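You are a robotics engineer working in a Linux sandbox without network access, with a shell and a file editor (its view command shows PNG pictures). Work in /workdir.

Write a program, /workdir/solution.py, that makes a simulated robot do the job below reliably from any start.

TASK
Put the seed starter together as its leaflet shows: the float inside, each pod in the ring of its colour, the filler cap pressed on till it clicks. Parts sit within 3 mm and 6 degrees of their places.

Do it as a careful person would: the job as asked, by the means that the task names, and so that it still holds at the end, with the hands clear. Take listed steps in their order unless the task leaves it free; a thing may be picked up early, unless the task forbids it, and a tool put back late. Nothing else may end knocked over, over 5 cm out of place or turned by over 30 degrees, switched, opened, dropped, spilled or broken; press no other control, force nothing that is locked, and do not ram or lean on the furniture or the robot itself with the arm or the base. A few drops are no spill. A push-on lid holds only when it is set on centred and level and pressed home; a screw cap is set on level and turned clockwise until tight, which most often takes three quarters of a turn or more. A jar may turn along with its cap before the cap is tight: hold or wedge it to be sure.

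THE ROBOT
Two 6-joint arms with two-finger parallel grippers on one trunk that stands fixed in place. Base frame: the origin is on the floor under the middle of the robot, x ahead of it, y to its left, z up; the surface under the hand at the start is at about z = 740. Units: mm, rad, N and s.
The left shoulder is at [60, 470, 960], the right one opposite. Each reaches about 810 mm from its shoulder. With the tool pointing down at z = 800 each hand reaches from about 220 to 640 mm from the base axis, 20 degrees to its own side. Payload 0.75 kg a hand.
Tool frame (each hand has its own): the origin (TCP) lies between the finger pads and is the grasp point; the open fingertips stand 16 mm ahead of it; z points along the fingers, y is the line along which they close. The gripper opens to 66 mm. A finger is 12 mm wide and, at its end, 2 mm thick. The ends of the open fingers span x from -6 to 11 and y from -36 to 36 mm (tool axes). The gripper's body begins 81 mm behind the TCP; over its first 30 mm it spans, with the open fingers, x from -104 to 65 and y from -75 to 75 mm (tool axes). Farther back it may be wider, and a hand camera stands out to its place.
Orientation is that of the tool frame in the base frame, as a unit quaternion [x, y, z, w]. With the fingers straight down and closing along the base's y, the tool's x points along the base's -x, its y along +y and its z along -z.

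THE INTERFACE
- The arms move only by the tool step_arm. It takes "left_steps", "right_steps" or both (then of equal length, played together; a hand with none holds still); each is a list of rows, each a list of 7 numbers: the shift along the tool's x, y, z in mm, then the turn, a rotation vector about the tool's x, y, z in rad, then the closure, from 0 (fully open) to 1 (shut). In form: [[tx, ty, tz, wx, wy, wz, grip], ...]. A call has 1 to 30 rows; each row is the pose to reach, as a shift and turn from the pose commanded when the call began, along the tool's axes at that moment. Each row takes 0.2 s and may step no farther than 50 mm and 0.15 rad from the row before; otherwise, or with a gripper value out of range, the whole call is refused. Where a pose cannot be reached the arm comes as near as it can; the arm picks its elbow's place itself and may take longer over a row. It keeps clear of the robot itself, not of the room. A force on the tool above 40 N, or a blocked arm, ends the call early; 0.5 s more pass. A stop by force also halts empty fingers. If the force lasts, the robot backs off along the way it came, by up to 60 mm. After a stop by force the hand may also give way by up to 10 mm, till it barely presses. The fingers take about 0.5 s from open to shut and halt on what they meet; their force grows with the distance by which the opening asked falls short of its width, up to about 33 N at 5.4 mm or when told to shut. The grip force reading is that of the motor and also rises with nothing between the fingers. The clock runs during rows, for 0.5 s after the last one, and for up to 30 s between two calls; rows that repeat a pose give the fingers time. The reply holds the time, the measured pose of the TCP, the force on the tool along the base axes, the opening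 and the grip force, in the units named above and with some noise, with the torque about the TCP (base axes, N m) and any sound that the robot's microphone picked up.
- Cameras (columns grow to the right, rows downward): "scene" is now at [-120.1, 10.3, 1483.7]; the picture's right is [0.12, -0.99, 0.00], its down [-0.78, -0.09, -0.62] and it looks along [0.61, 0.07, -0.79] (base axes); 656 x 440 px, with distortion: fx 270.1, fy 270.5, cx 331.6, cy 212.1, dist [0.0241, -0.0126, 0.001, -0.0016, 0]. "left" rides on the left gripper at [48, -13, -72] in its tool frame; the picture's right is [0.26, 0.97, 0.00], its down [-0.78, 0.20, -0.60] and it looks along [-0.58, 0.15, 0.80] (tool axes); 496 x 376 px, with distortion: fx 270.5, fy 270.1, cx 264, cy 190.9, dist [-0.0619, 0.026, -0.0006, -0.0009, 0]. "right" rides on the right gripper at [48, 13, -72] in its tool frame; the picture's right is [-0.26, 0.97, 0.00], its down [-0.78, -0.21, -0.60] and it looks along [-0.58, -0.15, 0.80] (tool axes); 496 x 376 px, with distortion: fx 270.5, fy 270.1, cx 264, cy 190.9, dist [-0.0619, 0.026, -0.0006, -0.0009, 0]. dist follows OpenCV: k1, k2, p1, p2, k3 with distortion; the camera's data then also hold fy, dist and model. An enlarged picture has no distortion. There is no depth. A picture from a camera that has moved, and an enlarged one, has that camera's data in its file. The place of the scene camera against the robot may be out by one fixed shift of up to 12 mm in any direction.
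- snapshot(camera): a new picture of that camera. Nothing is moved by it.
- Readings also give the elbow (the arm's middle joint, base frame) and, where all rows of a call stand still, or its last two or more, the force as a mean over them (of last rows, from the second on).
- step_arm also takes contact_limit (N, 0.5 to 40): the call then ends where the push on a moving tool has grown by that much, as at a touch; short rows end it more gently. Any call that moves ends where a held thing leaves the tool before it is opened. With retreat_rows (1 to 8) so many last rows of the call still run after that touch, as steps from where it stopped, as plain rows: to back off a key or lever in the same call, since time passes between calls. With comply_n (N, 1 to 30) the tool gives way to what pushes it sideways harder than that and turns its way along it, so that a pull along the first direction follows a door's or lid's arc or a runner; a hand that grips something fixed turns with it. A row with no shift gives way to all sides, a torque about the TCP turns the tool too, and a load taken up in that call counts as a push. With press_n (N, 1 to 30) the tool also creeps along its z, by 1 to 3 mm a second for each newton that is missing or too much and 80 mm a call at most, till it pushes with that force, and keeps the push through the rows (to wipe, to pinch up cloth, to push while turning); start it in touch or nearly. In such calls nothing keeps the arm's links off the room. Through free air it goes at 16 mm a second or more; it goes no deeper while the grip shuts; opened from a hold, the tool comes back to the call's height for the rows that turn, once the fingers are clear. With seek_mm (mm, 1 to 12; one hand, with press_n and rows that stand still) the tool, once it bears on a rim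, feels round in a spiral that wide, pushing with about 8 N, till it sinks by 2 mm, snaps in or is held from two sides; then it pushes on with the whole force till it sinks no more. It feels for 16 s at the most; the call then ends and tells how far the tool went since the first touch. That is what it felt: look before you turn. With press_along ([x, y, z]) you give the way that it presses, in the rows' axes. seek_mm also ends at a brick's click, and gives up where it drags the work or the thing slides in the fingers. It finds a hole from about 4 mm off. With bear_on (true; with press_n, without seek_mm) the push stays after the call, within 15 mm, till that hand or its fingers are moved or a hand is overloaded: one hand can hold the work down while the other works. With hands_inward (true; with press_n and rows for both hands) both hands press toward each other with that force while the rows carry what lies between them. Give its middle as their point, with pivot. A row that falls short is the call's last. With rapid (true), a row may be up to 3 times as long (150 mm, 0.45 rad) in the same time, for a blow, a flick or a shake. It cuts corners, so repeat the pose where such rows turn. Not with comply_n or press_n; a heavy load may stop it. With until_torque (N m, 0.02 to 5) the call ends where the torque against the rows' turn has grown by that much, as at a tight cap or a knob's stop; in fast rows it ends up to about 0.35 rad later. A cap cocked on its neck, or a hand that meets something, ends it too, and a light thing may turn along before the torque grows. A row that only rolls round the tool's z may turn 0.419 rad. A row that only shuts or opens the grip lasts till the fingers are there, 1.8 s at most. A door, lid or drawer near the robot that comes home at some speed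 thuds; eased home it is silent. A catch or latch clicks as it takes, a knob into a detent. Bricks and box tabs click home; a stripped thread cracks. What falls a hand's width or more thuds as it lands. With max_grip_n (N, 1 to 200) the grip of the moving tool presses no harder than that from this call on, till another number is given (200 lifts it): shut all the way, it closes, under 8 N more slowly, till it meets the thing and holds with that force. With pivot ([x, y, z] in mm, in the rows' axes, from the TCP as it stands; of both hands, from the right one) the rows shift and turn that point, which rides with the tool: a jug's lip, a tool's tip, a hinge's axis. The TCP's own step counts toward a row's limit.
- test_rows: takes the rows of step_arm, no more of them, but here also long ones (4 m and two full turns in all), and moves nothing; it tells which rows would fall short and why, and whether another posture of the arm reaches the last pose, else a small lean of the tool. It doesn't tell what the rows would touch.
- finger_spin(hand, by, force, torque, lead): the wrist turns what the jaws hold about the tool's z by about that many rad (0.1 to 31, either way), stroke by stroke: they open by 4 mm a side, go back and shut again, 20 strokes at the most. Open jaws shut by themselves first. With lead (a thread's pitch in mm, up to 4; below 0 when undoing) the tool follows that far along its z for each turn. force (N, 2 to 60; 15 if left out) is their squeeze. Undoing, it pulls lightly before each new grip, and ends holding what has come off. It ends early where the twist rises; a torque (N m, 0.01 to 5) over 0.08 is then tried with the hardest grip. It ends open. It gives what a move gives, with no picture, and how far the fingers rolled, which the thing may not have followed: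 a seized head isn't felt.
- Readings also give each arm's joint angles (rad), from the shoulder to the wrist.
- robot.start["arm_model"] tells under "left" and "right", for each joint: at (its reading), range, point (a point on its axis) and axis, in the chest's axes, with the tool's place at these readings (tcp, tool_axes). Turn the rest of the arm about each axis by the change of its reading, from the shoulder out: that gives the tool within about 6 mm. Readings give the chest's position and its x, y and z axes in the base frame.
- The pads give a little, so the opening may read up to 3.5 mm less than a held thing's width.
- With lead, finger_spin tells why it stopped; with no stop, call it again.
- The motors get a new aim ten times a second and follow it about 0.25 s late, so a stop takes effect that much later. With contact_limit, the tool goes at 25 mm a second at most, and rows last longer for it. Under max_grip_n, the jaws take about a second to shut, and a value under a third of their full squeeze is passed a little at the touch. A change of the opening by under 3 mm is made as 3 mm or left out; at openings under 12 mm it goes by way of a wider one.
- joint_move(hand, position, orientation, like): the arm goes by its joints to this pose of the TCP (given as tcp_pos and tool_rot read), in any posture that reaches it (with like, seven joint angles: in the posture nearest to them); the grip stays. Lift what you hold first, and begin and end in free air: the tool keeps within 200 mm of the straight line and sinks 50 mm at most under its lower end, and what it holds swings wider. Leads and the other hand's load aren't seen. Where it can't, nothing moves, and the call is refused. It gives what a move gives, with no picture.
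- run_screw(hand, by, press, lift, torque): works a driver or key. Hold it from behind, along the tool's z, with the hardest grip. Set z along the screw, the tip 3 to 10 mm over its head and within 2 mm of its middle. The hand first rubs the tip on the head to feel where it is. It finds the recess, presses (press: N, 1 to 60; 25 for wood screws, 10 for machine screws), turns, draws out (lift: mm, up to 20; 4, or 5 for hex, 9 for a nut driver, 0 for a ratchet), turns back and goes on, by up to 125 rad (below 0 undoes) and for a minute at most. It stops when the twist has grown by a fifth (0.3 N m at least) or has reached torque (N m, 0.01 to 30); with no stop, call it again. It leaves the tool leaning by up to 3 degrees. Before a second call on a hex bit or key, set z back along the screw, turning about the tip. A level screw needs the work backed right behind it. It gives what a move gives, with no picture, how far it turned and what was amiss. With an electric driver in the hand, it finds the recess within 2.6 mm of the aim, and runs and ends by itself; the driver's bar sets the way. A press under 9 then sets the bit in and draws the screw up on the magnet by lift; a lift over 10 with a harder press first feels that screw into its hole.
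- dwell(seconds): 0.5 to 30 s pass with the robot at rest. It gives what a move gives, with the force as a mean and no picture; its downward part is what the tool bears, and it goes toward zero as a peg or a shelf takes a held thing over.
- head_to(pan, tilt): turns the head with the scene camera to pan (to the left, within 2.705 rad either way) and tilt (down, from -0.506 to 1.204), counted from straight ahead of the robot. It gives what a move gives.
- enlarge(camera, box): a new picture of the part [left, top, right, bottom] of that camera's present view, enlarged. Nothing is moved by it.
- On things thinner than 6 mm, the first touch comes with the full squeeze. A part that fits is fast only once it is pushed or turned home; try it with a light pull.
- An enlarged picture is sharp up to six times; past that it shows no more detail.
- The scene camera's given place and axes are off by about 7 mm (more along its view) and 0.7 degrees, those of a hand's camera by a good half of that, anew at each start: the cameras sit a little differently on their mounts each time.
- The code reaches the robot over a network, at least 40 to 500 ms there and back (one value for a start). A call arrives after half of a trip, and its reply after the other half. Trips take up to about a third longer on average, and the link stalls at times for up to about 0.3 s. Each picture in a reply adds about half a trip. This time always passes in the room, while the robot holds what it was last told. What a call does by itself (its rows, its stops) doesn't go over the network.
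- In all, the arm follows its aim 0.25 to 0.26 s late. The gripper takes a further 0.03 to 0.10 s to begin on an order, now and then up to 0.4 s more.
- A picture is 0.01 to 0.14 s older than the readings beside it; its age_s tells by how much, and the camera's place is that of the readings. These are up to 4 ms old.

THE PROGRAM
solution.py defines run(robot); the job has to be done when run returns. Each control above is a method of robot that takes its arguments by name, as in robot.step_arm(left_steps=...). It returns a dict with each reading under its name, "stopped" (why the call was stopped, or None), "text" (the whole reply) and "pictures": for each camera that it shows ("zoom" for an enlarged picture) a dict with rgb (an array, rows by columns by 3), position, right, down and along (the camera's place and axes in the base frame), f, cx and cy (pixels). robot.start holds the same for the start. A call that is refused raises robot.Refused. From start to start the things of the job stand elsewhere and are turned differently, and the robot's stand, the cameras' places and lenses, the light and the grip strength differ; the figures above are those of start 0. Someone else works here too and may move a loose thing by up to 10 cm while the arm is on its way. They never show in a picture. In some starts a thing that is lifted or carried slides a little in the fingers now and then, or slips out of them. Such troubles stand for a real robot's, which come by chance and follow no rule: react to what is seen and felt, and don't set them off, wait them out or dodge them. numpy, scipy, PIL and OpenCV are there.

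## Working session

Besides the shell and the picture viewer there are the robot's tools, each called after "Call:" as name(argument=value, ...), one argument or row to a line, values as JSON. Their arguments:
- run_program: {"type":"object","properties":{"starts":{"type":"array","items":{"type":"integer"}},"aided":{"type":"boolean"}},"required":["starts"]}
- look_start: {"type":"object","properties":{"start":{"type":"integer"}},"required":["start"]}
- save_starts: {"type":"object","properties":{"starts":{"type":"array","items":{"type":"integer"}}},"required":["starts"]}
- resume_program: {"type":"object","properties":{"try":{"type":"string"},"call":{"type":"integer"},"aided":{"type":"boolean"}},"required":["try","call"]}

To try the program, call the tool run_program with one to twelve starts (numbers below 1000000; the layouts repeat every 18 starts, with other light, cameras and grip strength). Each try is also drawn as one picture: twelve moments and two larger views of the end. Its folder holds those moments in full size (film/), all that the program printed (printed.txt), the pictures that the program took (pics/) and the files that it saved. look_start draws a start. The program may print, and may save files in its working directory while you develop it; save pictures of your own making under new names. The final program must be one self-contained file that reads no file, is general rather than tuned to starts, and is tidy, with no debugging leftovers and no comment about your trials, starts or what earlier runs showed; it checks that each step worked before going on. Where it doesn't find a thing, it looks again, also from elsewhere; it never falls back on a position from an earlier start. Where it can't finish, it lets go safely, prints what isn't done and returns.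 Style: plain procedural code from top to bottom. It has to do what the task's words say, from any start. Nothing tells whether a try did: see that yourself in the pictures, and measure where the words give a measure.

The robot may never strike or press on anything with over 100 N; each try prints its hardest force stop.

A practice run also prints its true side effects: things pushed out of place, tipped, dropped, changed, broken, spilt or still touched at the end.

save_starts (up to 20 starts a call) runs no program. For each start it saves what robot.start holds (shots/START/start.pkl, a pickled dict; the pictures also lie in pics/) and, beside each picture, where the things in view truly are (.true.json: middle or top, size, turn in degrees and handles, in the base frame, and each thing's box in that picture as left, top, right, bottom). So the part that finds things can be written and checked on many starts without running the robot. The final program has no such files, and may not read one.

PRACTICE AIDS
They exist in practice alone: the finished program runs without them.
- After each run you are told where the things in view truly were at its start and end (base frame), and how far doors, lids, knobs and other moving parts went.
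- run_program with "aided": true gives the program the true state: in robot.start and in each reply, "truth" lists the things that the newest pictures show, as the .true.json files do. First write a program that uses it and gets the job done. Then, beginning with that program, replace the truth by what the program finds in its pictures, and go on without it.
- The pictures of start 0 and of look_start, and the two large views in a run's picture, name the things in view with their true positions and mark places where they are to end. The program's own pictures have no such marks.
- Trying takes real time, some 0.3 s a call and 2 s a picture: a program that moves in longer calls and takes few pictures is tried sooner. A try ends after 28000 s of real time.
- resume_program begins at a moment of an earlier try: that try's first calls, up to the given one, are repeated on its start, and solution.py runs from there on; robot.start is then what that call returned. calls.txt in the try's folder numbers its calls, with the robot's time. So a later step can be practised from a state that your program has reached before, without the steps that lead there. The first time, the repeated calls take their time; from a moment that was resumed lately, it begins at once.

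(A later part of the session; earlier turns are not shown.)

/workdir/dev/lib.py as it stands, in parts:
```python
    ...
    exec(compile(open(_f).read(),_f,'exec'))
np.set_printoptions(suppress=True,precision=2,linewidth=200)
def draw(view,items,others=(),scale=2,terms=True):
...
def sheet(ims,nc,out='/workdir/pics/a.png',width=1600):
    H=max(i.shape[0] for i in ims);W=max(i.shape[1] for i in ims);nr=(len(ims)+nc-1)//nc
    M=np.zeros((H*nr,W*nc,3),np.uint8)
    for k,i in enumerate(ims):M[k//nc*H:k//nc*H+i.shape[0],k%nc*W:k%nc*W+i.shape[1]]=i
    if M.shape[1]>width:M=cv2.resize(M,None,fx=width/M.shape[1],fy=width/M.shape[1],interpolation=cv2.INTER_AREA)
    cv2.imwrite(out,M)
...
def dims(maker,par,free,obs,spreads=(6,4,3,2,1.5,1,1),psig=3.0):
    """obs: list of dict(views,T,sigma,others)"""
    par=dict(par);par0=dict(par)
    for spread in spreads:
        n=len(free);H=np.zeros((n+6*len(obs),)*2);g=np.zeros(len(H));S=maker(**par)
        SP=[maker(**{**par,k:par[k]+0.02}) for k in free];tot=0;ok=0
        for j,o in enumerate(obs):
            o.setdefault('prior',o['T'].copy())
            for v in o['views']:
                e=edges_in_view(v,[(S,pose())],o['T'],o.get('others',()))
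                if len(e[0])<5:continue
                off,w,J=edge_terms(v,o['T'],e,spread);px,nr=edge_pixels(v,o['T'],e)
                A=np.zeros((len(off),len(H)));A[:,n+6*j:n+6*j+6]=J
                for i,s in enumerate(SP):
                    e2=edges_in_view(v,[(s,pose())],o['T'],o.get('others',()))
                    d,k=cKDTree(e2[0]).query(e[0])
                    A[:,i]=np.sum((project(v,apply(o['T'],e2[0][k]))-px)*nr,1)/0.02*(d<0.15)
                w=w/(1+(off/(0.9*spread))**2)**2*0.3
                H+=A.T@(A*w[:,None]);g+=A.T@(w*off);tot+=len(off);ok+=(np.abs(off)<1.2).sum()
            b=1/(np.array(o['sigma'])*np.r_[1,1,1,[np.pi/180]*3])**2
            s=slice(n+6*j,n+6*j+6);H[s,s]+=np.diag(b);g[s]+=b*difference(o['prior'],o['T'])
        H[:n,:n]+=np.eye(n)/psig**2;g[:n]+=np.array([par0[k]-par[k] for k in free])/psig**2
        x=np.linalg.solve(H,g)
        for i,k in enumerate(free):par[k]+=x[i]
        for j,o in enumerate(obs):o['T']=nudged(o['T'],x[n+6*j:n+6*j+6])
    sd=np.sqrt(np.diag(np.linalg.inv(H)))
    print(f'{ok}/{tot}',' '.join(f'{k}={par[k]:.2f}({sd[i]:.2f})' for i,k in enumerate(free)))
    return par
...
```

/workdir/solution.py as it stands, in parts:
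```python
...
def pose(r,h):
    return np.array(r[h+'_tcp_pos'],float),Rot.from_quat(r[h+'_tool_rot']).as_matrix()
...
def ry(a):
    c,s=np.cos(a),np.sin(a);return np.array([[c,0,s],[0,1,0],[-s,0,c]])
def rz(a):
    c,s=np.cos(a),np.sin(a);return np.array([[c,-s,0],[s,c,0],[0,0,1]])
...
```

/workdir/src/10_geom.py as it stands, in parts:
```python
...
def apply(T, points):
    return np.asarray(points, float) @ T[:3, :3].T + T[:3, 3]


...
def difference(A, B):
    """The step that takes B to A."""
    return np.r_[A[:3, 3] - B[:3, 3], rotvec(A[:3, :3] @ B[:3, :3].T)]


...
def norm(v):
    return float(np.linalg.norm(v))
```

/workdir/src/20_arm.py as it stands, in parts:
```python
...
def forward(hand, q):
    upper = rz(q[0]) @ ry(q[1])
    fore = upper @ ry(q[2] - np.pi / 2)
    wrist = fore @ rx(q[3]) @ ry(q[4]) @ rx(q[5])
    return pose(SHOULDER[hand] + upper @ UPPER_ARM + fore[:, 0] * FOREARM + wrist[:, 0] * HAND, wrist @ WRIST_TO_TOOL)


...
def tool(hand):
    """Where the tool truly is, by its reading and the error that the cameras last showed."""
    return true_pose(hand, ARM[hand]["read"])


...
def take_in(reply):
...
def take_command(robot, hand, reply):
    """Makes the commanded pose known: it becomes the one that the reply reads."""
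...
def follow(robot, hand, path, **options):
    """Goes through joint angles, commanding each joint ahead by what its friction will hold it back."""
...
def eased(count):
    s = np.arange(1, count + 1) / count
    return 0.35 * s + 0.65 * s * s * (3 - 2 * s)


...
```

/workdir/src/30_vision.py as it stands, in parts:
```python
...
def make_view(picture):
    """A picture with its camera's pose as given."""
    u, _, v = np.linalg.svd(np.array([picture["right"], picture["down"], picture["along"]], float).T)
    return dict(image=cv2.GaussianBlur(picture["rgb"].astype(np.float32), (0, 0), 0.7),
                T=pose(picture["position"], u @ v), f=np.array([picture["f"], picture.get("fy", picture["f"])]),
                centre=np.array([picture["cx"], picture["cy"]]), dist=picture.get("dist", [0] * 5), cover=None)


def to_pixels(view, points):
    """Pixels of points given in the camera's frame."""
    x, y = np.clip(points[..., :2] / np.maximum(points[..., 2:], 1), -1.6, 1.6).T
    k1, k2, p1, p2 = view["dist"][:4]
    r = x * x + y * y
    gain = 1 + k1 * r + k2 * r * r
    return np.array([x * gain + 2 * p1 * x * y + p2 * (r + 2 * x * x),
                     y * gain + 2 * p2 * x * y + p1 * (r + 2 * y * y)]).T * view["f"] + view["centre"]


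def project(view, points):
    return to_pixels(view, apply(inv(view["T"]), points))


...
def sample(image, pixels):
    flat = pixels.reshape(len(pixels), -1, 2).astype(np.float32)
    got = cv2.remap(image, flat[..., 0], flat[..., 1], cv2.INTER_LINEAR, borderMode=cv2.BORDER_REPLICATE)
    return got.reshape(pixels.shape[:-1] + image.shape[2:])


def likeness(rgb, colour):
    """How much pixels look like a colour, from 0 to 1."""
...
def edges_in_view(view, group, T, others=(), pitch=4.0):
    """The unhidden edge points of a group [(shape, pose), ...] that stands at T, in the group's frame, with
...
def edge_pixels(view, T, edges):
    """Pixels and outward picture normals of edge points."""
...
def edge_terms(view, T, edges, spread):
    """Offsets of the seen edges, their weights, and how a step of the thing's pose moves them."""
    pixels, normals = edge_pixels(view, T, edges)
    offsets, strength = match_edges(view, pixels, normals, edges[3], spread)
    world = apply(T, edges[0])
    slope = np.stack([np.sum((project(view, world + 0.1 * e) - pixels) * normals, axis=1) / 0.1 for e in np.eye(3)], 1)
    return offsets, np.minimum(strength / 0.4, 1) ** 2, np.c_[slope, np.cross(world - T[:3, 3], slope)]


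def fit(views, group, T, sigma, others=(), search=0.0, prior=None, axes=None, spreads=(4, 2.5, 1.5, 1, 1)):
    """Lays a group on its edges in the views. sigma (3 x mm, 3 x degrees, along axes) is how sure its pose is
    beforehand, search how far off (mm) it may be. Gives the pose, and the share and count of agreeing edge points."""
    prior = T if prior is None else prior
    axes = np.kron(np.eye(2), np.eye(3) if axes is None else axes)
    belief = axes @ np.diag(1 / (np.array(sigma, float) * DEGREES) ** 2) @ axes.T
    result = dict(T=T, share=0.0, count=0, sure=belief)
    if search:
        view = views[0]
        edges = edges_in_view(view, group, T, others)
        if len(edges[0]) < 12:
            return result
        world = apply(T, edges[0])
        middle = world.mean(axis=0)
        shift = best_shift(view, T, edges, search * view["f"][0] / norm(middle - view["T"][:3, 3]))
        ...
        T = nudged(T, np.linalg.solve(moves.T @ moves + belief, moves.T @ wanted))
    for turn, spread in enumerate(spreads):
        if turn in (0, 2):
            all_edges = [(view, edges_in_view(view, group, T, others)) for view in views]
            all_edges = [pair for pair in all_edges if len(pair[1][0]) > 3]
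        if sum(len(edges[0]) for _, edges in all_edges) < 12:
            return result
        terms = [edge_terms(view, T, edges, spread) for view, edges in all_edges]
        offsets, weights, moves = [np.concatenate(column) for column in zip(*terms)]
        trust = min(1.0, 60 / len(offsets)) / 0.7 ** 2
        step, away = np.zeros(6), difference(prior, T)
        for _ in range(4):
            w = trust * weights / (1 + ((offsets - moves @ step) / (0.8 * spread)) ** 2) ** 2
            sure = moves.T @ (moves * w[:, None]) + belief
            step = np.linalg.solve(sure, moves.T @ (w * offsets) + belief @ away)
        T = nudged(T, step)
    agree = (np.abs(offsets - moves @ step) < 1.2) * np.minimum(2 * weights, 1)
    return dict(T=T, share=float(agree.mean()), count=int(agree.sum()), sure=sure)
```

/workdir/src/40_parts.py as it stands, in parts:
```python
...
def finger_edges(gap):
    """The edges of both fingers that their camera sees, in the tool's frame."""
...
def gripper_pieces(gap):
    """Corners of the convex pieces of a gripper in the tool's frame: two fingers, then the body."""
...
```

View /workdir/pics/a.png

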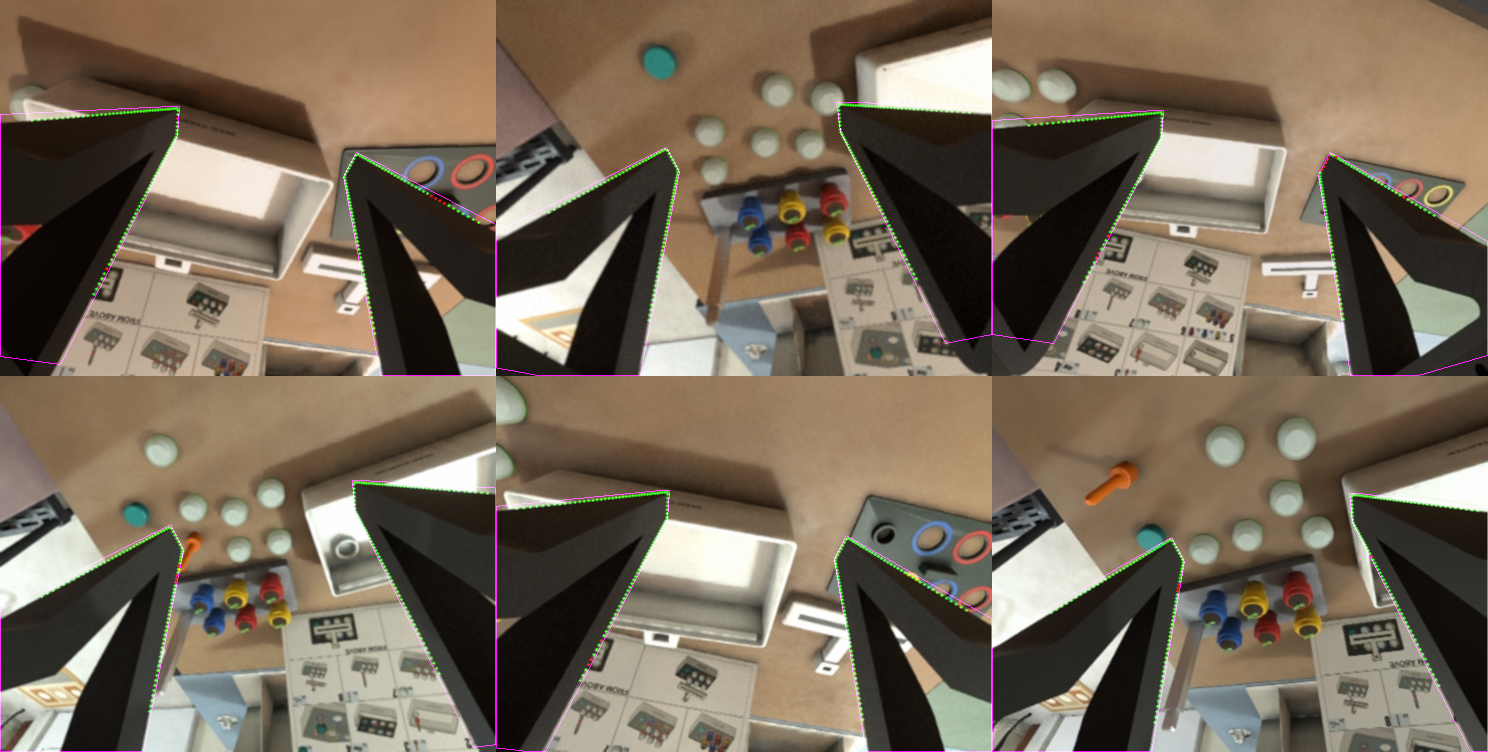

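```bash
cd /workdir; df -h . | tail -1; cat runs/007_start0/pics/106_zoom.json; echo; cat runs/007_start0/pics/105_right.json; echo; head -5 runs/007_start0/calls.txt | cut -c1-200; sed -n 104,108p runs/007_start0/calls.txt | cut -c1-200
cat > src/50_views.py <<'E'

# ---------------------------------------------------------------- taking pictures

SCENE = {}
PARK = np.array([0, 0.1, 1.5, 0, 1.45, 0])


def cover_arms(view, own=None):
    """Marks what the grippers and arms hide."""
    cover = np.zeros(view["image"].shape[:2], np.uint8)
    cube = np.array([(x, y, z) for x in (-1, 1) for y in (-1, 1) for z in (-1, 1)])
    for hand in HANDS:
        held = ARM[hand]["held"]
        gap = ARM[hand]["width"] if held else ARM[hand]["gap"]
        pieces = [apply(tool(hand), piece) for piece in gripper_pieces(gap)[:2 if hand == own else None]]
        if own is None:
            q = ARM[hand]["q"]
            links = [SHOULDER[hand], SHOULDER[hand] + rz(q[0]) @ ry(q[1]) @ UPPER_ARM, apply(tool(hand), (0, 0, -HAND))]
            pieces += [np.vstack([a + 35 * cube, b + 35 * cube]) for a, b in zip(links, links[1:])]
        for piece in pieces:
            local = apply(inv(view["T"]), piece)
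            if local[:, 2].min() > 3:
                pixels = to_pixels(view, local)
                cv2.fillConvexPoly(cover, cv2.convexHull(np.round(pixels).astype(np.int32)), 1)
    view["cover"] = cv2.dilate(cover, np.ones((7, 7), np.uint8))
    return view


def scene_box(robot, centre, width):
    """An enlarged picture of the scene camera, round a pixel of its whole picture."""
    size = np.array(SCENE["whole"]["image"].shape[1::-1])
    half = size * np.clip(width / size[0], 1 / 6, 1) / 2
    centre = np.clip(centre, half, size - half)
    box = [int(value) for value in (*(centre - half), *(centre + half))]
    view = make_view(robot.enlarge(camera="scene", box=box)["pictures"]["zoom"])
    view["T"] = SCENE["fix"] @ view["T"]
    return cover_arms(view)


def zoom(robot, point, span=300):
    """An enlarged picture of the scene camera, span mm wide, round a point."""
    whole = SCENE["whole"]
    return scene_box(robot, project(whole, point), span * whole["f"][0] / apply(inv(whole["T"]), point)[2])


def overview(robot):
    """The whole table from enlarged pictures, redrawn as if the scene camera looked straight down."""
    whole = SCENE["whole"]
    eye = whole["T"][:3, 3]
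    view = dict(T=pose(eye, [[0, -1, 0], [-1, 0, 0], [0, 0, -1]]), f=np.full(2, eye[2] - TABLE), dist=[0] * 5,
                centre=np.array([680 - eye[1], 980 - eye[0]]))
    x, y = np.meshgrid(980 - np.arange(800.0), 680 - np.arange(1360.0), indexing="ij")
    ground = np.stack([x, y, np.full(x.shape, TABLE)], axis=-1)
    image, hidden = np.zeros(x.shape + (3,), np.float32), np.ones(x.shape, np.uint8)
    best = np.zeros(x.shape)
    corners = project(whole, [(190, 560, TABLE), (190, -560, TABLE), (980, 0, TABLE)])
    low, high = corners.min(axis=0), corners.max(axis=0)
    for row, count in ((0.26, 3), (0.74, 3)):
        for column in (np.arange(count) + 0.5) / count:
            tile = scene_box(robot, low + (high - low) * (column, row), 1.08 * (high - low)[0] / count)
            pixels = project(tile, ground.reshape(-1, 3)).reshape(x.shape + (2,))
            margin = np.minimum(pixels, np.array(tile["image"].shape[1::-1]) - 1 - pixels).min(axis=-1)
            better = margin > best
            image[better] = sample(tile["image"], pixels)[better]
            hidden[better] = sample(tile["cover"], pixels)[better]
            best = np.maximum(best, margin)
    return dict(view, image=image, cover=hidden)


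def hand_view(robot, hand):
    view = make_view(robot.snapshot(camera=hand)["pictures"][hand])
    view["T"] = tool(hand) @ ARM[hand]["mount"]
    return cover_arms(view, hand)


def find_mount(robot, hand):
    """Finds how the hand's camera sits on the gripper, from the edges of the open fingers."""
    view = make_view(robot.snapshot(camera=hand)["pictures"][hand])
    view["T"] = inv(ARM[hand]["read"]) @ view["T"]
    fingers = [(finger_edges(ARM[hand]["gap"]), pose())]
    starts = [pose((x, y, z)) for x in (-6, -1, 4) for y in (-5, 0, 5) for z in (-5, 0, 5)]
    best = max((fit([view], fingers, T, [3, 3, 3, 0.4, 0.4, 0.4], search=4, prior=pose(), spreads=(8, 5, 3, 2, 1, 1))
                for T in starts), key=lambda found: found["strength"])
    ARM[hand]["mount"] = inv(best["T"]) @ view["T"]
    note("mount", hand, best["share"], best["strength"], difference(best["T"], pose()) / DEGREES)  #D
    return best["share"] > 0.75


def go_to_joints(robot, hand, stations):
    """Goes through the given joint angles at travelling speed."""
    stations = np.array([ARM[hand]["q"], *stations])
    fine = np.vstack([np.linspace(a, b, 12)[:-1] for a, b in zip(stations, stations[1:])] + [stations[-1]])
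    tips = np.array([forward(hand, q)[:3, 3] for q in fine])
    rows = np.maximum(np.linalg.norm(np.diff(tips, axis=0), axis=1) / 34,
                      np.abs(np.diff(fine, axis=0) / [1, 1, 1, 1.3, 1.3, 1.3]).max(axis=1) / 0.075)
    rows = np.r_[0, np.cumsum(rows + 1e-6)]
    marks = eased(int(rows[-1]) + 2) * rows[-1]
    return follow(robot, hand, np.stack([np.interp(marks, rows, column) for column in fine.T], axis=1))


def begin(robot):
    """Opens the hands, parks the arms, points the head and gets to know the hands' cameras."""
    THINGS.clear()
    for hand in HANDS:
        ARM[hand] = dict(shift=np.zeros(3), twist=np.eye(3), lag=JOINT_LAG.copy(), held=None, free=True)
    for hand in HANDS:
        take_command(robot, hand, robot.start)
    for hand in HANDS:
        ARM[hand]["grip"] = 0.0
        go_to_joints(robot, hand, [PARK])
    take_in(robot.head_to(pan=0, tilt=0.85))
    SCENE.update(whole=make_view(robot.snapshot(camera="scene")["pictures"]["scene"]), fix=pose())
    for hand in HANDS:
        inward = 0.3 if hand == "right" else -0.3
        for attempt in range(1, 4):
            if find_mount(robot, hand):
                break
            go_to_joints(robot, hand, [PARK + (inward * attempt, 0, 0, 0, 0, 0)])
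        if attempt > 1:
            go_to_joints(robot, hand, [PARK])

E
python3 - <<'E'
s=open('/workdir/src/30_vision.py').read()
s=s.replace('result = dict(T=T, share=0.0, count=0, sure=belief)','result = dict(T=T, share=0.0, count=0, strength=0.0, sure=belief)')
s=s.replace('offsets, np.minimum(strength / 0.4, 1) ** 2, np.c_','offsets, strength, np.c_')
s=s.replace('offsets, weights, moves = [np.concatenate(column) for column in zip(*terms)]','offsets, strength, moves = [np.concatenate(column) for column in zip(*terms)]\n        weights = np.minimum(strength / 0.4, 1) ** 2')
s=s.replace('count=int(agree.sum()), sure=sure)','count=int(agree.sum()), strength=float(np.mean(agree * strength)),\n                sure=sure)')
s=s.replace('Offsets of the seen edges, their weights,','Offsets of the seen edges, their strength,')
s=s.replace('''    x, y = np.clip(points[..., :2] / np.maximum(points[..., 2:], 1), -1.6, 1.6).T
    k1, k2, p1, p2 = view["dist"][:4]
    r = x * x + y * y
''','''    x, y = (points[..., :2] / np.maximum(points[..., 2:], 1)).T
    k1, k2, p1, p2 = view["dist"][:4]
    r = np.minimum(x * x + y * y, 2.5)
''')
open('/workdir/src/30_vision.py','w').write(s)
s=open('/workdir/dev/lib.py').read()
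s=s.replace("off,w,J=edge_terms(v,o['T'],e,spread);","off,w,J=edge_terms(v,o['T'],e,spread);w=np.minimum(w/0.4,1)**2;")
s=s.replace("np.set_printoptions","def note(*a):print(*a)\nnp.set_printoptions")
open('/workdir/dev/lib.py','w').write(s)
E
cat > dev/hooks.py <<'E'


# ---- development hooks
import pickle, time, traceback
np.set_printoptions(suppress=True, precision=2, linewidth=220)
DEV = dict(log=[], clock=0.0, t0=time.time(), n=0)


def note(*a):
    print(f"[{len(DEV['log'])} {DEV['clock']:.0f}s]", *[f"{x:.2f}" if isinstance(x, float) else x for x in a], flush=True)


class Logged:
    def __init__(self, robot):
        self.robot, self.start, self.Refused = robot, robot.start, robot.Refused

    def __getattr__(self, name):
        def call(**k):
            r = getattr(self.robot, name)(**k)
            DEV["clock"] = r.get("clock", DEV["clock"])
            DEV["log"].append((name, k, dict(r, pictures={c: {a: b for a, b in p.items() if a != "rgb"} for c, p in r["pictures"].items()})))
            if name not in ("snapshot", "enlarge"):
                ex = [x for x in r["text"].split("\n") if not x.startswith(("clock", "left_", "right_", "chest", "head", "left joints", "right joints", "stops so"))]
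                if ex or r["stopped"]:
                    note("!!", name, r["stopped"], ex)
            return r
        return call


_run = run


def run(robot):
    DEV.update(log=[], t0=time.time())
    c0 = time.process_time()
    try:
        _run(Logged(robot))
    except Exception:
        traceback.print_exc()
        print(traceback.format_exc())
    note("real", time.time() - DEV["t0"], "cpu", time.process_time() - c0)
    pickle.dump((dict(robot.start, pictures={}), DEV["log"]), open("log.pkl", "wb"))
E
cat > dev/build.sh <<'E'
#!/bin/bash
# build.sh [extra files]  -> development build ; build.sh final -> clean build
cd /workdir
if [ "$1" = final ]; then cat src/*.py | grep -v '#D$' > solution.py; else cat src/*.py "$@" dev/hooks.py > solution.py; fi
python3 -m py_compile solution.py && rm -rf __pycache__
E
chmod +x dev/build.sh
cat > dev/e5.py <<'E'
THINGS=[]
def run(robot):
    begin(robot)
    v=overview(robot)
    pickle.dump(dict(v,image=v['image'].astype(np.float16)),open('over.pkl','wb'))
    for h in HANDS:note(h,ARM[h]['q']-PARK,ARM[h]['read'][:3,3])
E
dev/build.sh dev/e5.py
```

```text
/dev/vda        252G  1.6G   80G   2% /
{"position": [433.5, -221.1, 948.4], "right": [-0.2445, 0.9685, 0.0468], "down": [0.6788, 0.1365, 0.7216], "along": [0.6925, 0.2081, -0.6908], "f": 802.5, "cx": 246.1, "cy": 143.4, "age_s": 0.105}
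{"position": [433.5, -221.1, 948.4], "right": [-0.2445, 0.9685, 0.0468], "down": [0.6788, 0.1365, 0.7216], "along": [0.6925, 0.2081, -0.6908], "f": 270.5, "cx": 264.0, "cy": 190.9, "fy": 270.1, "dist": [-0.0619, 0.026, -0.0006, -0.0009, 0], "model": "radial", "age_s": 0.099}
1 0.8 s joint_move
2 1.6 s joint_move
3 6.6 s step_arm
4 7.8 s head_to
5 11.2 s step_arm
104 116.3 s enlarge
105 120.3 s step_arm
106 120.4 s snapshot
107 120.5 s enlarge
108 124.4 s step_arm
```

Call:
run_program(
  starts=[0,6],
)

```text
start 0: the program ran to its end; ended at 13 s after 14 calls; force stops 0; side effects: none; picture: runs/008_start0/film.png
truly, at the start (base frame, mm): seed starter tank middle [515.0, 39.0, 782.0], turned -92.0 degrees; level float middle [514.0, -439.0, 790.0], turned -103.0 degrees; grow deck middle [448.0, 371.0, 754.0], turned -72.0 degrees; red seed pod middle [667.0, -244.0, 785.0], turned -94.0 degrees; pod dome middle [453.0, -148.0, 755.0], turned -92.0 degrees; blue seed pod middle [594.0, -306.0, 785.0], turned -94.0 degrees; pod dome middle [423.0, -213.0, 755.0], turned -98.0 degrees; yellow seed pod middle [672.0, -176.0, 785.0], turned -94.0 degrees; pod dome middle [452.0, -328.0, 755.0], turned -94.0 degrees; yellow seed pod middle [599.0, -238.0, 785.0], turned -94.0 degrees; pod dome middle [518.0, -185.0, 755.0], turned -90.0 degrees; red seed pod middle [604.0, -171.0, 785.0], turned -94.0 degrees; pod dome middle [495.0, -252.0, 755.0], turned -86.0 degrees; blue seed pod middle [662.0, -311.0, 785.0], turned -94.0 degrees; pod dome middle [520.0, -348.0, 755.0], turned -89.0 degrees; lamp post middle [643.0, -374.0, 847.0], turned -94.0 degrees
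truly, at the end (base frame, mm): seed starter tank middle [515.0, 39.0, 782.0], turned -92.0 degrees; level float middle [514.0, -439.0, 790.0], turned -103.0 degrees; grow deck middle [448.0, 371.0, 754.0], turned -72.0 degrees; red seed pod middle [667.0, -244.0, 785.0], turned -94.0 degrees; pod dome middle [453.0, -148.0, 755.0], turned -92.0 degrees; blue seed pod middle [594.0, -306.0, 785.0], turned -94.0 degrees; pod dome middle [423.0, -213.0, 755.0], turned -98.0 degrees; yellow seed pod middle [672.0, -176.0, 785.0], turned -94.0 degrees; pod dome middle [452.0, -328.0, 755.0], turned -94.0 degrees; yellow seed pod middle [599.0, -238.0, 785.0], turned -94.0 degrees; pod dome middle [518.0, -185.0, 755.0], turned -90.0 degrees; red seed pod middle [604.0, -171.0, 785.0], turned -94.0 degrees; pod dome middle [495.0, -252.0, 755.0], turned -86.0 degrees; blue seed pod middle [662.0, -311.0, 785.0], turned -94.0 degrees; pod dome middle [520.0, -348.0, 755.0], turned -89.0 degrees; lamp post middle [643.0, -374.0, 847.0], turned -94.0 degrees
[7 9s] mount left 0.99 0.84 [ 1.17 -0.36  1.64 -0.03  0.04  0.37]
[8 9s] mount right 0.91 0.72 [ 0.31 -1.03  5.21  0.21  0.06 -0.3 ]
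[14 9s] left [ 0.    0.   -0.01 -0.    0.01 -0.  ] [ 467.9  470.7 1045.4]
[14 9s] right [ 0.   -0.    0.   -0.   -0.01 -0.01] [ 468.2 -470.4 1044.6]
[14 9s] real 13.76 cpu 3.17

start 6: the program ran to its end; ended at 26 s after 19 calls; force stops 0; side effects: none; picture: runs/008_start6/film.png
truly, at the start (base frame, mm): seed starter tank middle [529.0, 25.0, 782.0], turned -89.0 degrees; level float middle [531.0, -279.0, 790.0], turned -77.0 degrees; grow deck middle [430.0, 360.0, 754.0], turned -98.0 degrees; red seed pod middle [667.0, -242.0, 785.0], turned -90.0 degrees; pod dome middle [334.0, -90.0, 755.0], turned -126.0 degrees; blue seed pod middle [599.0, -310.0, 785.0], turned -90.0 degrees; pod dome middle [454.0, -269.0, 755.0], turned -92.0 degrees; yellow seed pod middle [667.0, -174.0, 785.0], turned -90.0 degrees; pod dome middle [351.0, -353.0, 755.0], turned -76.0 degrees; yellow seed pod middle [599.0, -242.0, 785.0], turned -90.0 degrees; pod dome middle [508.0, -193.0, 755.0], turned -109.0 degrees; red seed pod middle [599.0, -174.0, 785.0], turned -90.0 degrees; pod dome middle [389.0, -176.0, 755.0], turned -68.0 degrees; blue seed pod middle [667.0, -310.0, 785.0], turned -90.0 degrees; pod dome middle [520.0, -352.0, 755.0], turned -87.0 degrees; lamp post middle [653.0, -374.0, 847.0], turned -90.0 degrees
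truly, at the end (base frame, mm): seed starter tank middle [529.0, 25.0, 782.0], turned -89.0 degrees; level float middle [531.0, -279.0, 790.0], turned -77.0 degrees; grow deck middle [430.0, 360.0, 754.0], turned -98.0 degrees; red seed pod middle [667.0, -242.0, 785.0], turned -90.0 degrees; pod dome middle [334.0, -90.0, 755.0], turned -126.0 degrees; blue seed pod middle [599.0, -310.0, 785.0], turned -90.0 degrees; pod dome middle [454.0, -269.0, 755.0], turned -92.0 degrees; yellow seed pod middle [667.0, -174.0, 785.0], turned -90.0 degrees; pod dome middle [351.0, -353.0, 755.0], turned -76.0 degrees; yellow seed pod middle [599.0, -242.0, 785.0], turned -90.0 degrees; pod dome middle [508.0, -193.0, 755.0], turned -109.0 degrees; red seed pod middle [599.0, -174.0, 785.0], turned -90.0 degrees; pod dome middle [389.0, -176.0, 755.0], turned -68.0 degrees; blue seed pod middle [667.0, -310.0, 785.0], turned -90.0 degrees; pod dome middle [520.0, -352.0, 755.0], turned -87.0 degrees; lamp post middle [653.0, -374.0, 847.0], turned -90.0 degrees
[7 10s] mount left 0.96 0.80 [-3.31  2.48 -2.04  0.01 -0.2   0.34]
[8 10s] mount right 0.56 0.42 [ 0.9   2.4  -0.75  0.2  -0.06 -0.3 ]
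[10 16s] mount right 0.66 0.50 [ 2.08  2.94 -1.78  0.16 -0.51 -1.45]
[12 19s] mount right 0.95 0.71 [  5.03   7.21 -11.01   0.05   0.03  -0.32]
[19 23s] left [ 0. -0.  0. -0. -0.  0.] [ 467.9  470.6 1045.9]
[19 23s] right [-0.    0.01 -0.01 -0.   -0.    0.  ] [ 470.7 -471.3 1044.4]
[19 23s] real 22.28 cpu 5.48
```

```bash
cd /workdir; python3 - <<'E'
s=open('/workdir/src/50_views.py').read()
a=s.index('    starts = [pose((x, y, z))');b=s.index('    ARM[hand]["mount"] = inv')
s=s[:a]+'''    edges = edges_in_view(view, fingers, pose(), pitch=10)
    _, normals = edge_pixels(view, pose(), edges)
    shifts = np.stack(np.meshgrid(*[np.arange(-16, 17, 2.0)] * 3), axis=-1).reshape(-1, 1, 3)
    pixels = project(view, (edges[0] + shifts).reshape(-1, 3)).reshape(len(shifts), -1, 2)
    light = likeness(cv2.GaussianBlur(view["image"], (0, 0), 2), "light")
    score = np.clip(sample(light, pixels + 4 * normals) - sample(light, pixels - 4 * normals), -1, 1).mean(axis=1)
    best = max((fit([view], fingers, pose(shift[0]), [5, 5, 5, 0.4, 0.4, 0.4], spreads=(6, 4, 3, 2, 1, 1))
                for shift in shifts[np.argsort(-score)[:12]]), key=lambda found: found["strength"])
'''+s[b:]
open('/workdir/src/50_views.py','w').write(s)
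s=open('/workdir/dev/hooks.py').read()
s=s.replace('for x in a], flush=True)','for x in a], flush=True, file=DEV["file"])').replace('DEV.update(log=[], t0=time.time())','DEV.update(log=[], t0=time.time(), file=open("notes.txt", "w") if not DEV.get("replay") else None)').replace("        traceback.print_exc()\n","")
s=s.replace('    pickle.dump((dict','    DEV.get("replay") or pickle.dump((dict')
open('/workdir/dev/hooks.py','w').write(s)
E
cat >> dev/lib.py <<'E'
def load(run,i):
    f=glob.glob(f'/workdir/runs/{run}/pics/{i:03d}_*.png')[0]
    p=json.load(open(f[:-4]+'.json'));p['rgb']=cv2.imread(f)[...,::-1].copy();return p
E
cat > /tmp/f.py <<'E'
exec(open('/workdir/dev/lib.py').read())
import time
class R:
    def snapshot(s,camera):return dict(pictures={camera:s.p})
r=R();t=time.time();out=[]
note=lambda *a:out.append(np.r_[a[2],a[3],a[4]])
for s in range(18):
    d=pickle.load(open(f'shots/{s}/start.pkl','rb'))
    for h in HANDS:
        ARM[h]=dict(read=pose(d[h+'_tcp_pos'],Rotation.from_quat(d[h+'_tool_rot']).as_matrix()),gap=66);r.p=d['pictures'][h]
        find_mount(r,h)
out=np.array(out);print(out[:,0],out[:,1],out.mean(0),out.std(0),out[13],time.time()-t)
E
python3 /tmp/f.py; dev/build.sh dev/e5.py
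```

```text
[0.97 1.   0.92 0.99 0.89 0.99 0.99 0.95 0.97 0.98 0.94 0.98 0.89 0.99 0.98 0.94 0.99 0.98 0.95 0.99 0.99 0.98 0.98 0.98 0.97 0.99 0.98 1.   0.97 0.99 0.98 0.99 0.98 0.98 0.99 1.  ] [0.78 0.8  0.74 0.84 0.7  0.82 0.82 0.78 0.78 0.81 0.76 0.8  0.73 0.81 0.8  0.78 0.81 0.82 0.76 0.79 0.83 0.8  0.79 0.81 0.77 0.81 0.78 0.83 0.8  0.81 0.78 0.82 0.77 0.82 0.84 0.84] [ 0.97  0.8  -1.05 -0.    0.03  0.03 -0.11 -0.08] [0.03 0.03 3.35 3.36 4.29 0.23 0.18 0.42] [  0.99   0.81   5.05   6.9  -11.16   0.01   0.03  -0.41] 9.608410120010376
```

Call:
run_program(
  starts=[1,3,8,11,14],
)

```text
start 1: the program ran to its end; ended at 14 s after 14 calls; force stops 0; side effects: none; picture: runs/009_start1/film.png
truly, at the start (base frame, mm): seed starter tank middle [552.0, 34.0, 782.0], turned -89.0 degrees; level float middle [510.0, -457.0, 790.0], turned -108.0 degrees; grow deck middle [408.0, 348.0, 754.0], turned -86.0 degrees; red seed pod middle [667.0, -297.0, 785.0], turned -94.0 degrees; pod dome middle [384.0, -75.0, 755.0], turned -77.0 degrees; blue seed pod middle [595.0, -360.0, 785.0], turned -94.0 degrees; pod dome middle [333.0, -238.0, 755.0], turned -54.0 degrees; yellow seed pod middle [672.0, -229.0, 785.0], turned -94.0 degrees; pod dome middle [429.0, -339.0, 755.0], turned -79.0 degrees; yellow seed pod middle [600.0, -292.0, 785.0], turned -94.0 degrees; pod dome middle [424.0, -193.0, 755.0], turned -111.0 degrees; red seed pod middle [605.0, -224.0, 785.0], turned -94.0 degrees; pod dome middle [515.0, -268.0, 755.0], turned -95.0 degrees; blue seed pod middle [663.0, -365.0, 785.0], turned -94.0 degrees; pod dome middle [508.0, -338.0, 755.0], turned -89.0 degrees; lamp post middle [644.0, -428.0, 847.0], turned -94.0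 degrees
truly, at the end (base frame, mm): seed starter tank middle [552.0, 34.0, 782.0], turned -89.0 degrees; level float middle [510.0, -457.0, 790.0], turned -108.0 degrees; grow deck middle [408.0, 348.0, 754.0], turned -86.0 degrees; red seed pod middle [667.0, -297.0, 785.0], turned -94.0 degrees; pod dome middle [384.0, -75.0, 755.0], turned -77.0 degrees; blue seed pod middle [595.0, -360.0, 785.0], turned -94.0 degrees; pod dome middle [333.0, -238.0, 755.0], turned -54.0 degrees; yellow seed pod middle [672.0, -229.0, 785.0], turned -94.0 degrees; pod dome middle [429.0, -339.0, 755.0], turned -79.0 degrees; yellow seed pod middle [600.0, -292.0, 785.0], turned -94.0 degrees; pod dome middle [424.0, -193.0, 755.0], turned -111.0 degrees; red seed pod middle [605.0, -224.0, 785.0], turned -94.0 degrees; pod dome middle [515.0, -268.0, 755.0], turned -95.0 degrees; blue seed pod middle [663.0, -365.0, 785.0], turned -94.0 degrees; pod dome middle [508.0, -338.0, 755.0], turned -89.0 degrees; lamp post middle [644.0, -428.0, 847.0], turned -94.0 degrees

start 3: the program ran to its end; ended at 12 s after 14 calls; force stops 0; side effects: none; picture: runs/009_start3/film.png
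truly, at the start (base frame, mm): seed starter tank middle [538.0, 21.0, 782.0], turned -100.0 degrees; level float middle [516.0, -430.0, 790.0], turned -67.0 degrees; grow deck middle [406.0, 370.0, 754.0], turned -73.0 degrees; red seed pod middle [677.0, -267.0, 785.0], turned -91.0 degrees; pod dome middle [337.0, -78.0, 755.0], turned -71.0 degrees; blue seed pod middle [608.0, -333.0, 785.0], turned -91.0 degrees; pod dome middle [360.0, -181.0, 755.0], turned -64.0 degrees; yellow seed pod middle [678.0, -199.0, 785.0], turned -91.0 degrees; pod dome middle [388.0, -302.0, 755.0], turned -75.0 degrees; yellow seed pod middle [609.0, -265.0, 785.0], turned -91.0 degrees; pod dome middle [483.0, -197.0, 755.0], turned -92.0 degrees; red seed pod middle [610.0, -197.0, 785.0], turned -91.0 degrees; pod dome middle [484.0, -269.0, 755.0], turned -86.0 degrees; blue seed pod middle [676.0, -335.0, 785.0], turned -91.0 degrees; pod dome middle [515.0, -335.0, 755.0], turned -72.0 degrees; lamp post middle [661.0, -398.0, 847.0], turned -91.0 degrees
truly, at the end (base frame, mm): seed starter tank middle [538.0, 21.0, 782.0], turned -100.0 degrees; level float middle [516.0, -430.0, 790.0], turned -67.0 degrees; grow deck middle [406.0, 370.0, 754.0], turned -73.0 degrees; red seed pod middle [677.0, -267.0, 785.0], turned -91.0 degrees; pod dome middle [337.0, -78.0, 755.0], turned -71.0 degrees; blue seed pod middle [608.0, -333.0, 785.0], turned -91.0 degrees; pod dome middle [360.0, -181.0, 755.0], turned -64.0 degrees; yellow seed pod middle [678.0, -199.0, 785.0], turned -91.0 degrees; pod dome middle [388.0, -302.0, 755.0], turned -75.0 degrees; yellow seed pod middle [609.0, -265.0, 785.0], turned -91.0 degrees; pod dome middle [483.0, -197.0, 755.0],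 turned -92.0 degrees; red seed pod middle [610.0, -197.0, 785.0], turned -91.0 degrees; pod dome middle [484.0, -269.0, 755.0], turned -86.0 degrees; blue seed pod middle [676.0, -335.0, 785.0], turned -91.0 degrees; pod dome middle [515.0, -335.0, 755.0], turned -72.0 degrees; lamp post middle [661.0, -398.0, 847.0], turned -91.0 degrees

start 8: the program ran to its end; ended at 12 s after 14 calls; force stops 0; side effects: none; picture: runs/009_start8/film.png
truly, at the start (base frame, mm): seed starter tank middle [569.0, 34.0, 782.0], turned -95.0 degrees; level float middle [512.0, -439.0, 790.0], turned -94.0 degrees; grow deck middle [434.0, 373.0, 754.0], turned -87.0 degrees; red seed pod middle [663.0, -277.0, 785.0], turned -87.0 degrees; pod dome middle [358.0, -180.0, 755.0], turned -104.0 degrees; blue seed pod middle [599.0, -348.0, 785.0], turned -87.0 degrees; pod dome middle [425.0, -252.0, 755.0], turned -120.0 degrees; yellow seed pod middle [659.0, -209.0, 785.0], turned -87.0 degrees; pod dome middle [342.0, -306.0, 755.0], turned -97.0 degrees; yellow seed pod middle [595.0, -280.0, 785.0], turned -87.0 degrees; pod dome middle [471.0, -165.0, 755.0], turned -59.0 degrees; red seed pod middle [591.0, -213.0, 785.0], turned -87.0 degrees; pod dome middle [509.0, -253.0, 755.0], turned -109.0 degrees; blue seed pod middle [666.0, -345.0, 785.0], turned -87.0 degrees; pod dome middle [445.0, -335.0, 755.0], turned -88.0 degrees; lamp post middle [656.0, -409.0, 847.0], turned -87.0 degrees
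truly, at the end (base frame, mm): seed starter tank middle [569.0, 34.0, 782.0], turned -95.0 degrees; level float middle [512.0, -439.0, 790.0], turned -94.0 degrees; grow deck middle [434.0, 373.0, 754.0], turned -87.0 degrees; red seed pod middle [663.0, -277.0, 785.0], turned -87.0 degrees; pod dome middle [358.0, -180.0, 755.0], turned -104.0 degrees; blue seed pod middle [599.0, -348.0, 785.0], turned -87.0 degrees; pod dome middle [425.0, -252.0, 755.0], turned -120.0 degrees; yellow seed pod middle [659.0, -209.0, 785.0], turned -87.0 degrees; pod dome middle [342.0, -306.0, 755.0], turned -97.0 degrees; yellow seed pod middle [595.0, -280.0, 785.0], turned -87.0 degrees; pod dome middle [471.0, -165.0, 755.0], turned -59.0 degrees; red seed pod middle [591.0, -213.0, 785.0], turned -87.0 degrees; pod dome middle [509.0, -253.0, 755.0], turned -109.0 degrees; blue seed pod middle [666.0, -345.0, 785.0], turned -87.0 degrees; pod dome middle [445.0, -335.0, 755.0], turned -88.0 degrees; lamp post middle [656.0, -409.0, 847.0], turned -87.0 degrees

start 11: the program ran to its end; ended at 15 s after 14 calls; force stops 0; side effects: none; picture: runs/009_start11/film.png
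truly, at the start (base frame, mm): seed starter tank middle [529.0, 19.0, 782.0], turned -83.0 degrees; level float middle [376.0, -407.0, 790.0], turned -115.0 degrees; grow deck middle [421.0, 380.0, 754.0], turned -84.0 degrees; red seed pod middle [660.0, -281.0, 785.0], turned -85.0 degrees; pod dome middle [387.0, -186.0, 755.0], turned -94.0 degrees; blue seed pod middle [598.0, -355.0, 785.0], turned -85.0 degrees; pod dome middle [375.0, -269.0, 755.0], turned -76.0 degrees; yellow seed pod middle [654.0, -213.0, 785.0], turned -85.0 degrees; pod dome middle [457.0, -211.0, 755.0], turned -88.0 degrees; yellow seed pod middle [592.0, -287.0, 785.0], turned -85.0 degrees; pod dome middle [518.0, -177.0, 755.0], turned -87.0 degrees; red seed pod middle [587.0, -219.0, 785.0], turned -85.0 degrees; pod dome middle [501.0, -275.0, 755.0], turned -88.0 degrees; blue seed pod middle [666.0, -349.0, 785.0], turned -85.0 degrees; pod dome middle [510.0, -347.0, 755.0], turned -88.0 degrees; lamp post middle [657.0, -414.0, 847.0], turned -85.0 degrees
truly, at the end (base frame, mm): seed starter tank middle [529.0, 19.0, 782.0], turned -83.0 degrees; level float middle [376.0, -407.0, 790.0], turned -115.0 degrees; grow deck middle [421.0, 380.0, 754.0], turned -84.0 degrees; red seed pod middle [660.0, -281.0, 785.0], turned -85.0 degrees; pod dome middle [387.0, -186.0, 755.0], turned -94.0 degrees; blue seed pod middle [598.0, -355.0, 785.0], turned -85.0 degrees; pod dome middle [375.0, -269.0, 755.0], turned -76.0 degrees; yellow seed pod middle [654.0, -213.0, 785.0], turned -85.0 degrees; pod dome middle [457.0, -211.0, 755.0], turned -88.0 degrees; yellow seed pod middle [592.0, -287.0, 785.0], turned -85.0 degrees; pod dome middle [518.0, -177.0, 755.0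], turned -87.0 degrees; red seed pod middle [587.0, -219.0, 785.0], turned -85.0 degrees; pod dome middle [501.0, -275.0, 755.0], turned -88.0 degrees; blue seed pod middle [666.0, -349.0, 785.0], turned -85.0 degrees; pod dome middle [510.0, -347.0, 755.0], turned -88.0 degrees; lamp post middle [657.0, -414.0, 847.0], turned -85.0 degrees

start 14: the program ran to its end; ended at 16 s after 14 calls; force stops 0; side effects: none; picture: runs/009_start14/film.png
truly, at the start (base frame, mm): seed starter tank middle [568.0, 30.0, 782.0], turned -93.0 degrees; level float middle [540.0, -376.0, 790.0], turned -95.0 degrees; grow deck middle [456.0, 343.0, 754.0], turned -85.0 degrees; red seed pod middle [676.0, -253.0, 785.0], turned -90.0 degrees; pod dome middle [409.0, -126.0, 755.0], turned -58.0 degrees; blue seed pod middle [608.0, -320.0, 785.0], turned -90.0 degrees; pod dome middle [360.0, -214.0, 755.0], turned -92.0 degrees; yellow seed pod middle [676.0, -185.0, 785.0], turned -90.0 degrees; pod dome middle [333.0, -316.0, 755.0], turned -62.0 degrees; yellow seed pod middle [608.0, -252.0, 785.0], turned -90.0 degrees; pod dome middle [479.0, -163.0, 755.0], turned -92.0 degrees; red seed pod middle [608.0, -184.0, 785.0], turned -90.0 degrees; pod dome middle [507.0, -263.0, 755.0], turned -66.0 degrees; blue seed pod middle [676.0, -321.0, 785.0], turned -90.0 degrees; pod dome middle [434.0, -341.0, 755.0], turned -68.0 degrees; lamp post middle [661.0, -385.0, 847.0], turned -90.0 degrees
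truly, at the end (base frame, mm): seed starter tank middle [568.0, 30.0, 782.0], turned -93.0 degrees; level float middle [540.0, -376.0, 790.0], turned -95.0 degrees; grow deck middle [456.0, 343.0, 754.0], turned -85.0 degrees; red seed pod middle [676.0, -253.0, 785.0], turned -90.0 degrees; pod dome middle [409.0, -126.0, 755.0], turned -58.0 degrees; blue seed pod middle [608.0, -320.0, 785.0], turned -90.0 degrees; pod dome middle [360.0, -214.0, 755.0], turned -92.0 degrees; yellow seed pod middle [676.0, -185.0, 785.0], turned -90.0 degrees; pod dome middle [333.0, -316.0, 755.0], turned -62.0 degrees; yellow seed pod middle [608.0, -252.0, 785.0], turned -90.0 degrees; pod dome middle [479.0, -163.0, 755.0], turned -92.0 degrees; red seed pod middle [608.0, -184.0, 785.0], turned -90.0 degrees; pod dome middle [507.0, -263.0, 755.0], turned -66.0 degrees; blue seed pod middle [676.0, -321.0, 785.0], turned -90.0 degrees; pod dome middle [434.0, -341.0, 755.0], turned -68.0 degrees; lamp post middle [661.0, -385.0, 847.0], turned -90.0 degrees
```

```bash
cd /workdir; grep -h mount runs/009*/notes.txt; cat > /tmp/t.py <<'E'
exec(open('/workdir/dev/lib.py').read())
V=[pickle.load(open(f,'rb')) for f in sorted(glob.glob('runs/00[89]*/over.pkl'))]
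sheet([draw(dict(v,image=v['image'].astype(np.float32)),[],scale=1) for v in V[1:7]],2,width=1800)
E
python3 /tmp/t.py
```

```text
[7 10s] mount left 0.98 0.80 [-3.63  1.26  5.26  0.24 -0.29  0.46]
[8 10s] mount right 0.89 0.74 [ 2.26  5.43 -6.2   0.28  0.19  1.24]
[7 10s] mount left 1.00 0.83 [-1.86 -1.61  0.18 -0.21 -0.27  0.64]
[8 10s] mount right 0.88 0.73 [-1.34  6.47 -9.87  0.21 -0.24  1.07]
[7 10s] mount left 1.00 0.85 [-1.48 -0.04  2.2   0.01 -0.12  0.06]
[8 10s] mount right 0.95 0.72 [-1.96  2.87  0.63  0.13 -0.21 -0.24]
[7 9s] mount left 0.94 0.78 [-9.36  6.15  5.69 -0.25 -0.45  0.42]
[8 9s] mount right 0.93 0.77 [-5.85  3.43 -1.88  0.16 -0.13  1.24]
[7 9s] mount left 0.98 0.81 [-0.44 -5.82 -3.33  0.06 -0.14  0.11]
[8 9s] mount right 0.87 0.73 [ 3.09  5.61 -6.87  0.17 -0.32  1.07]
```

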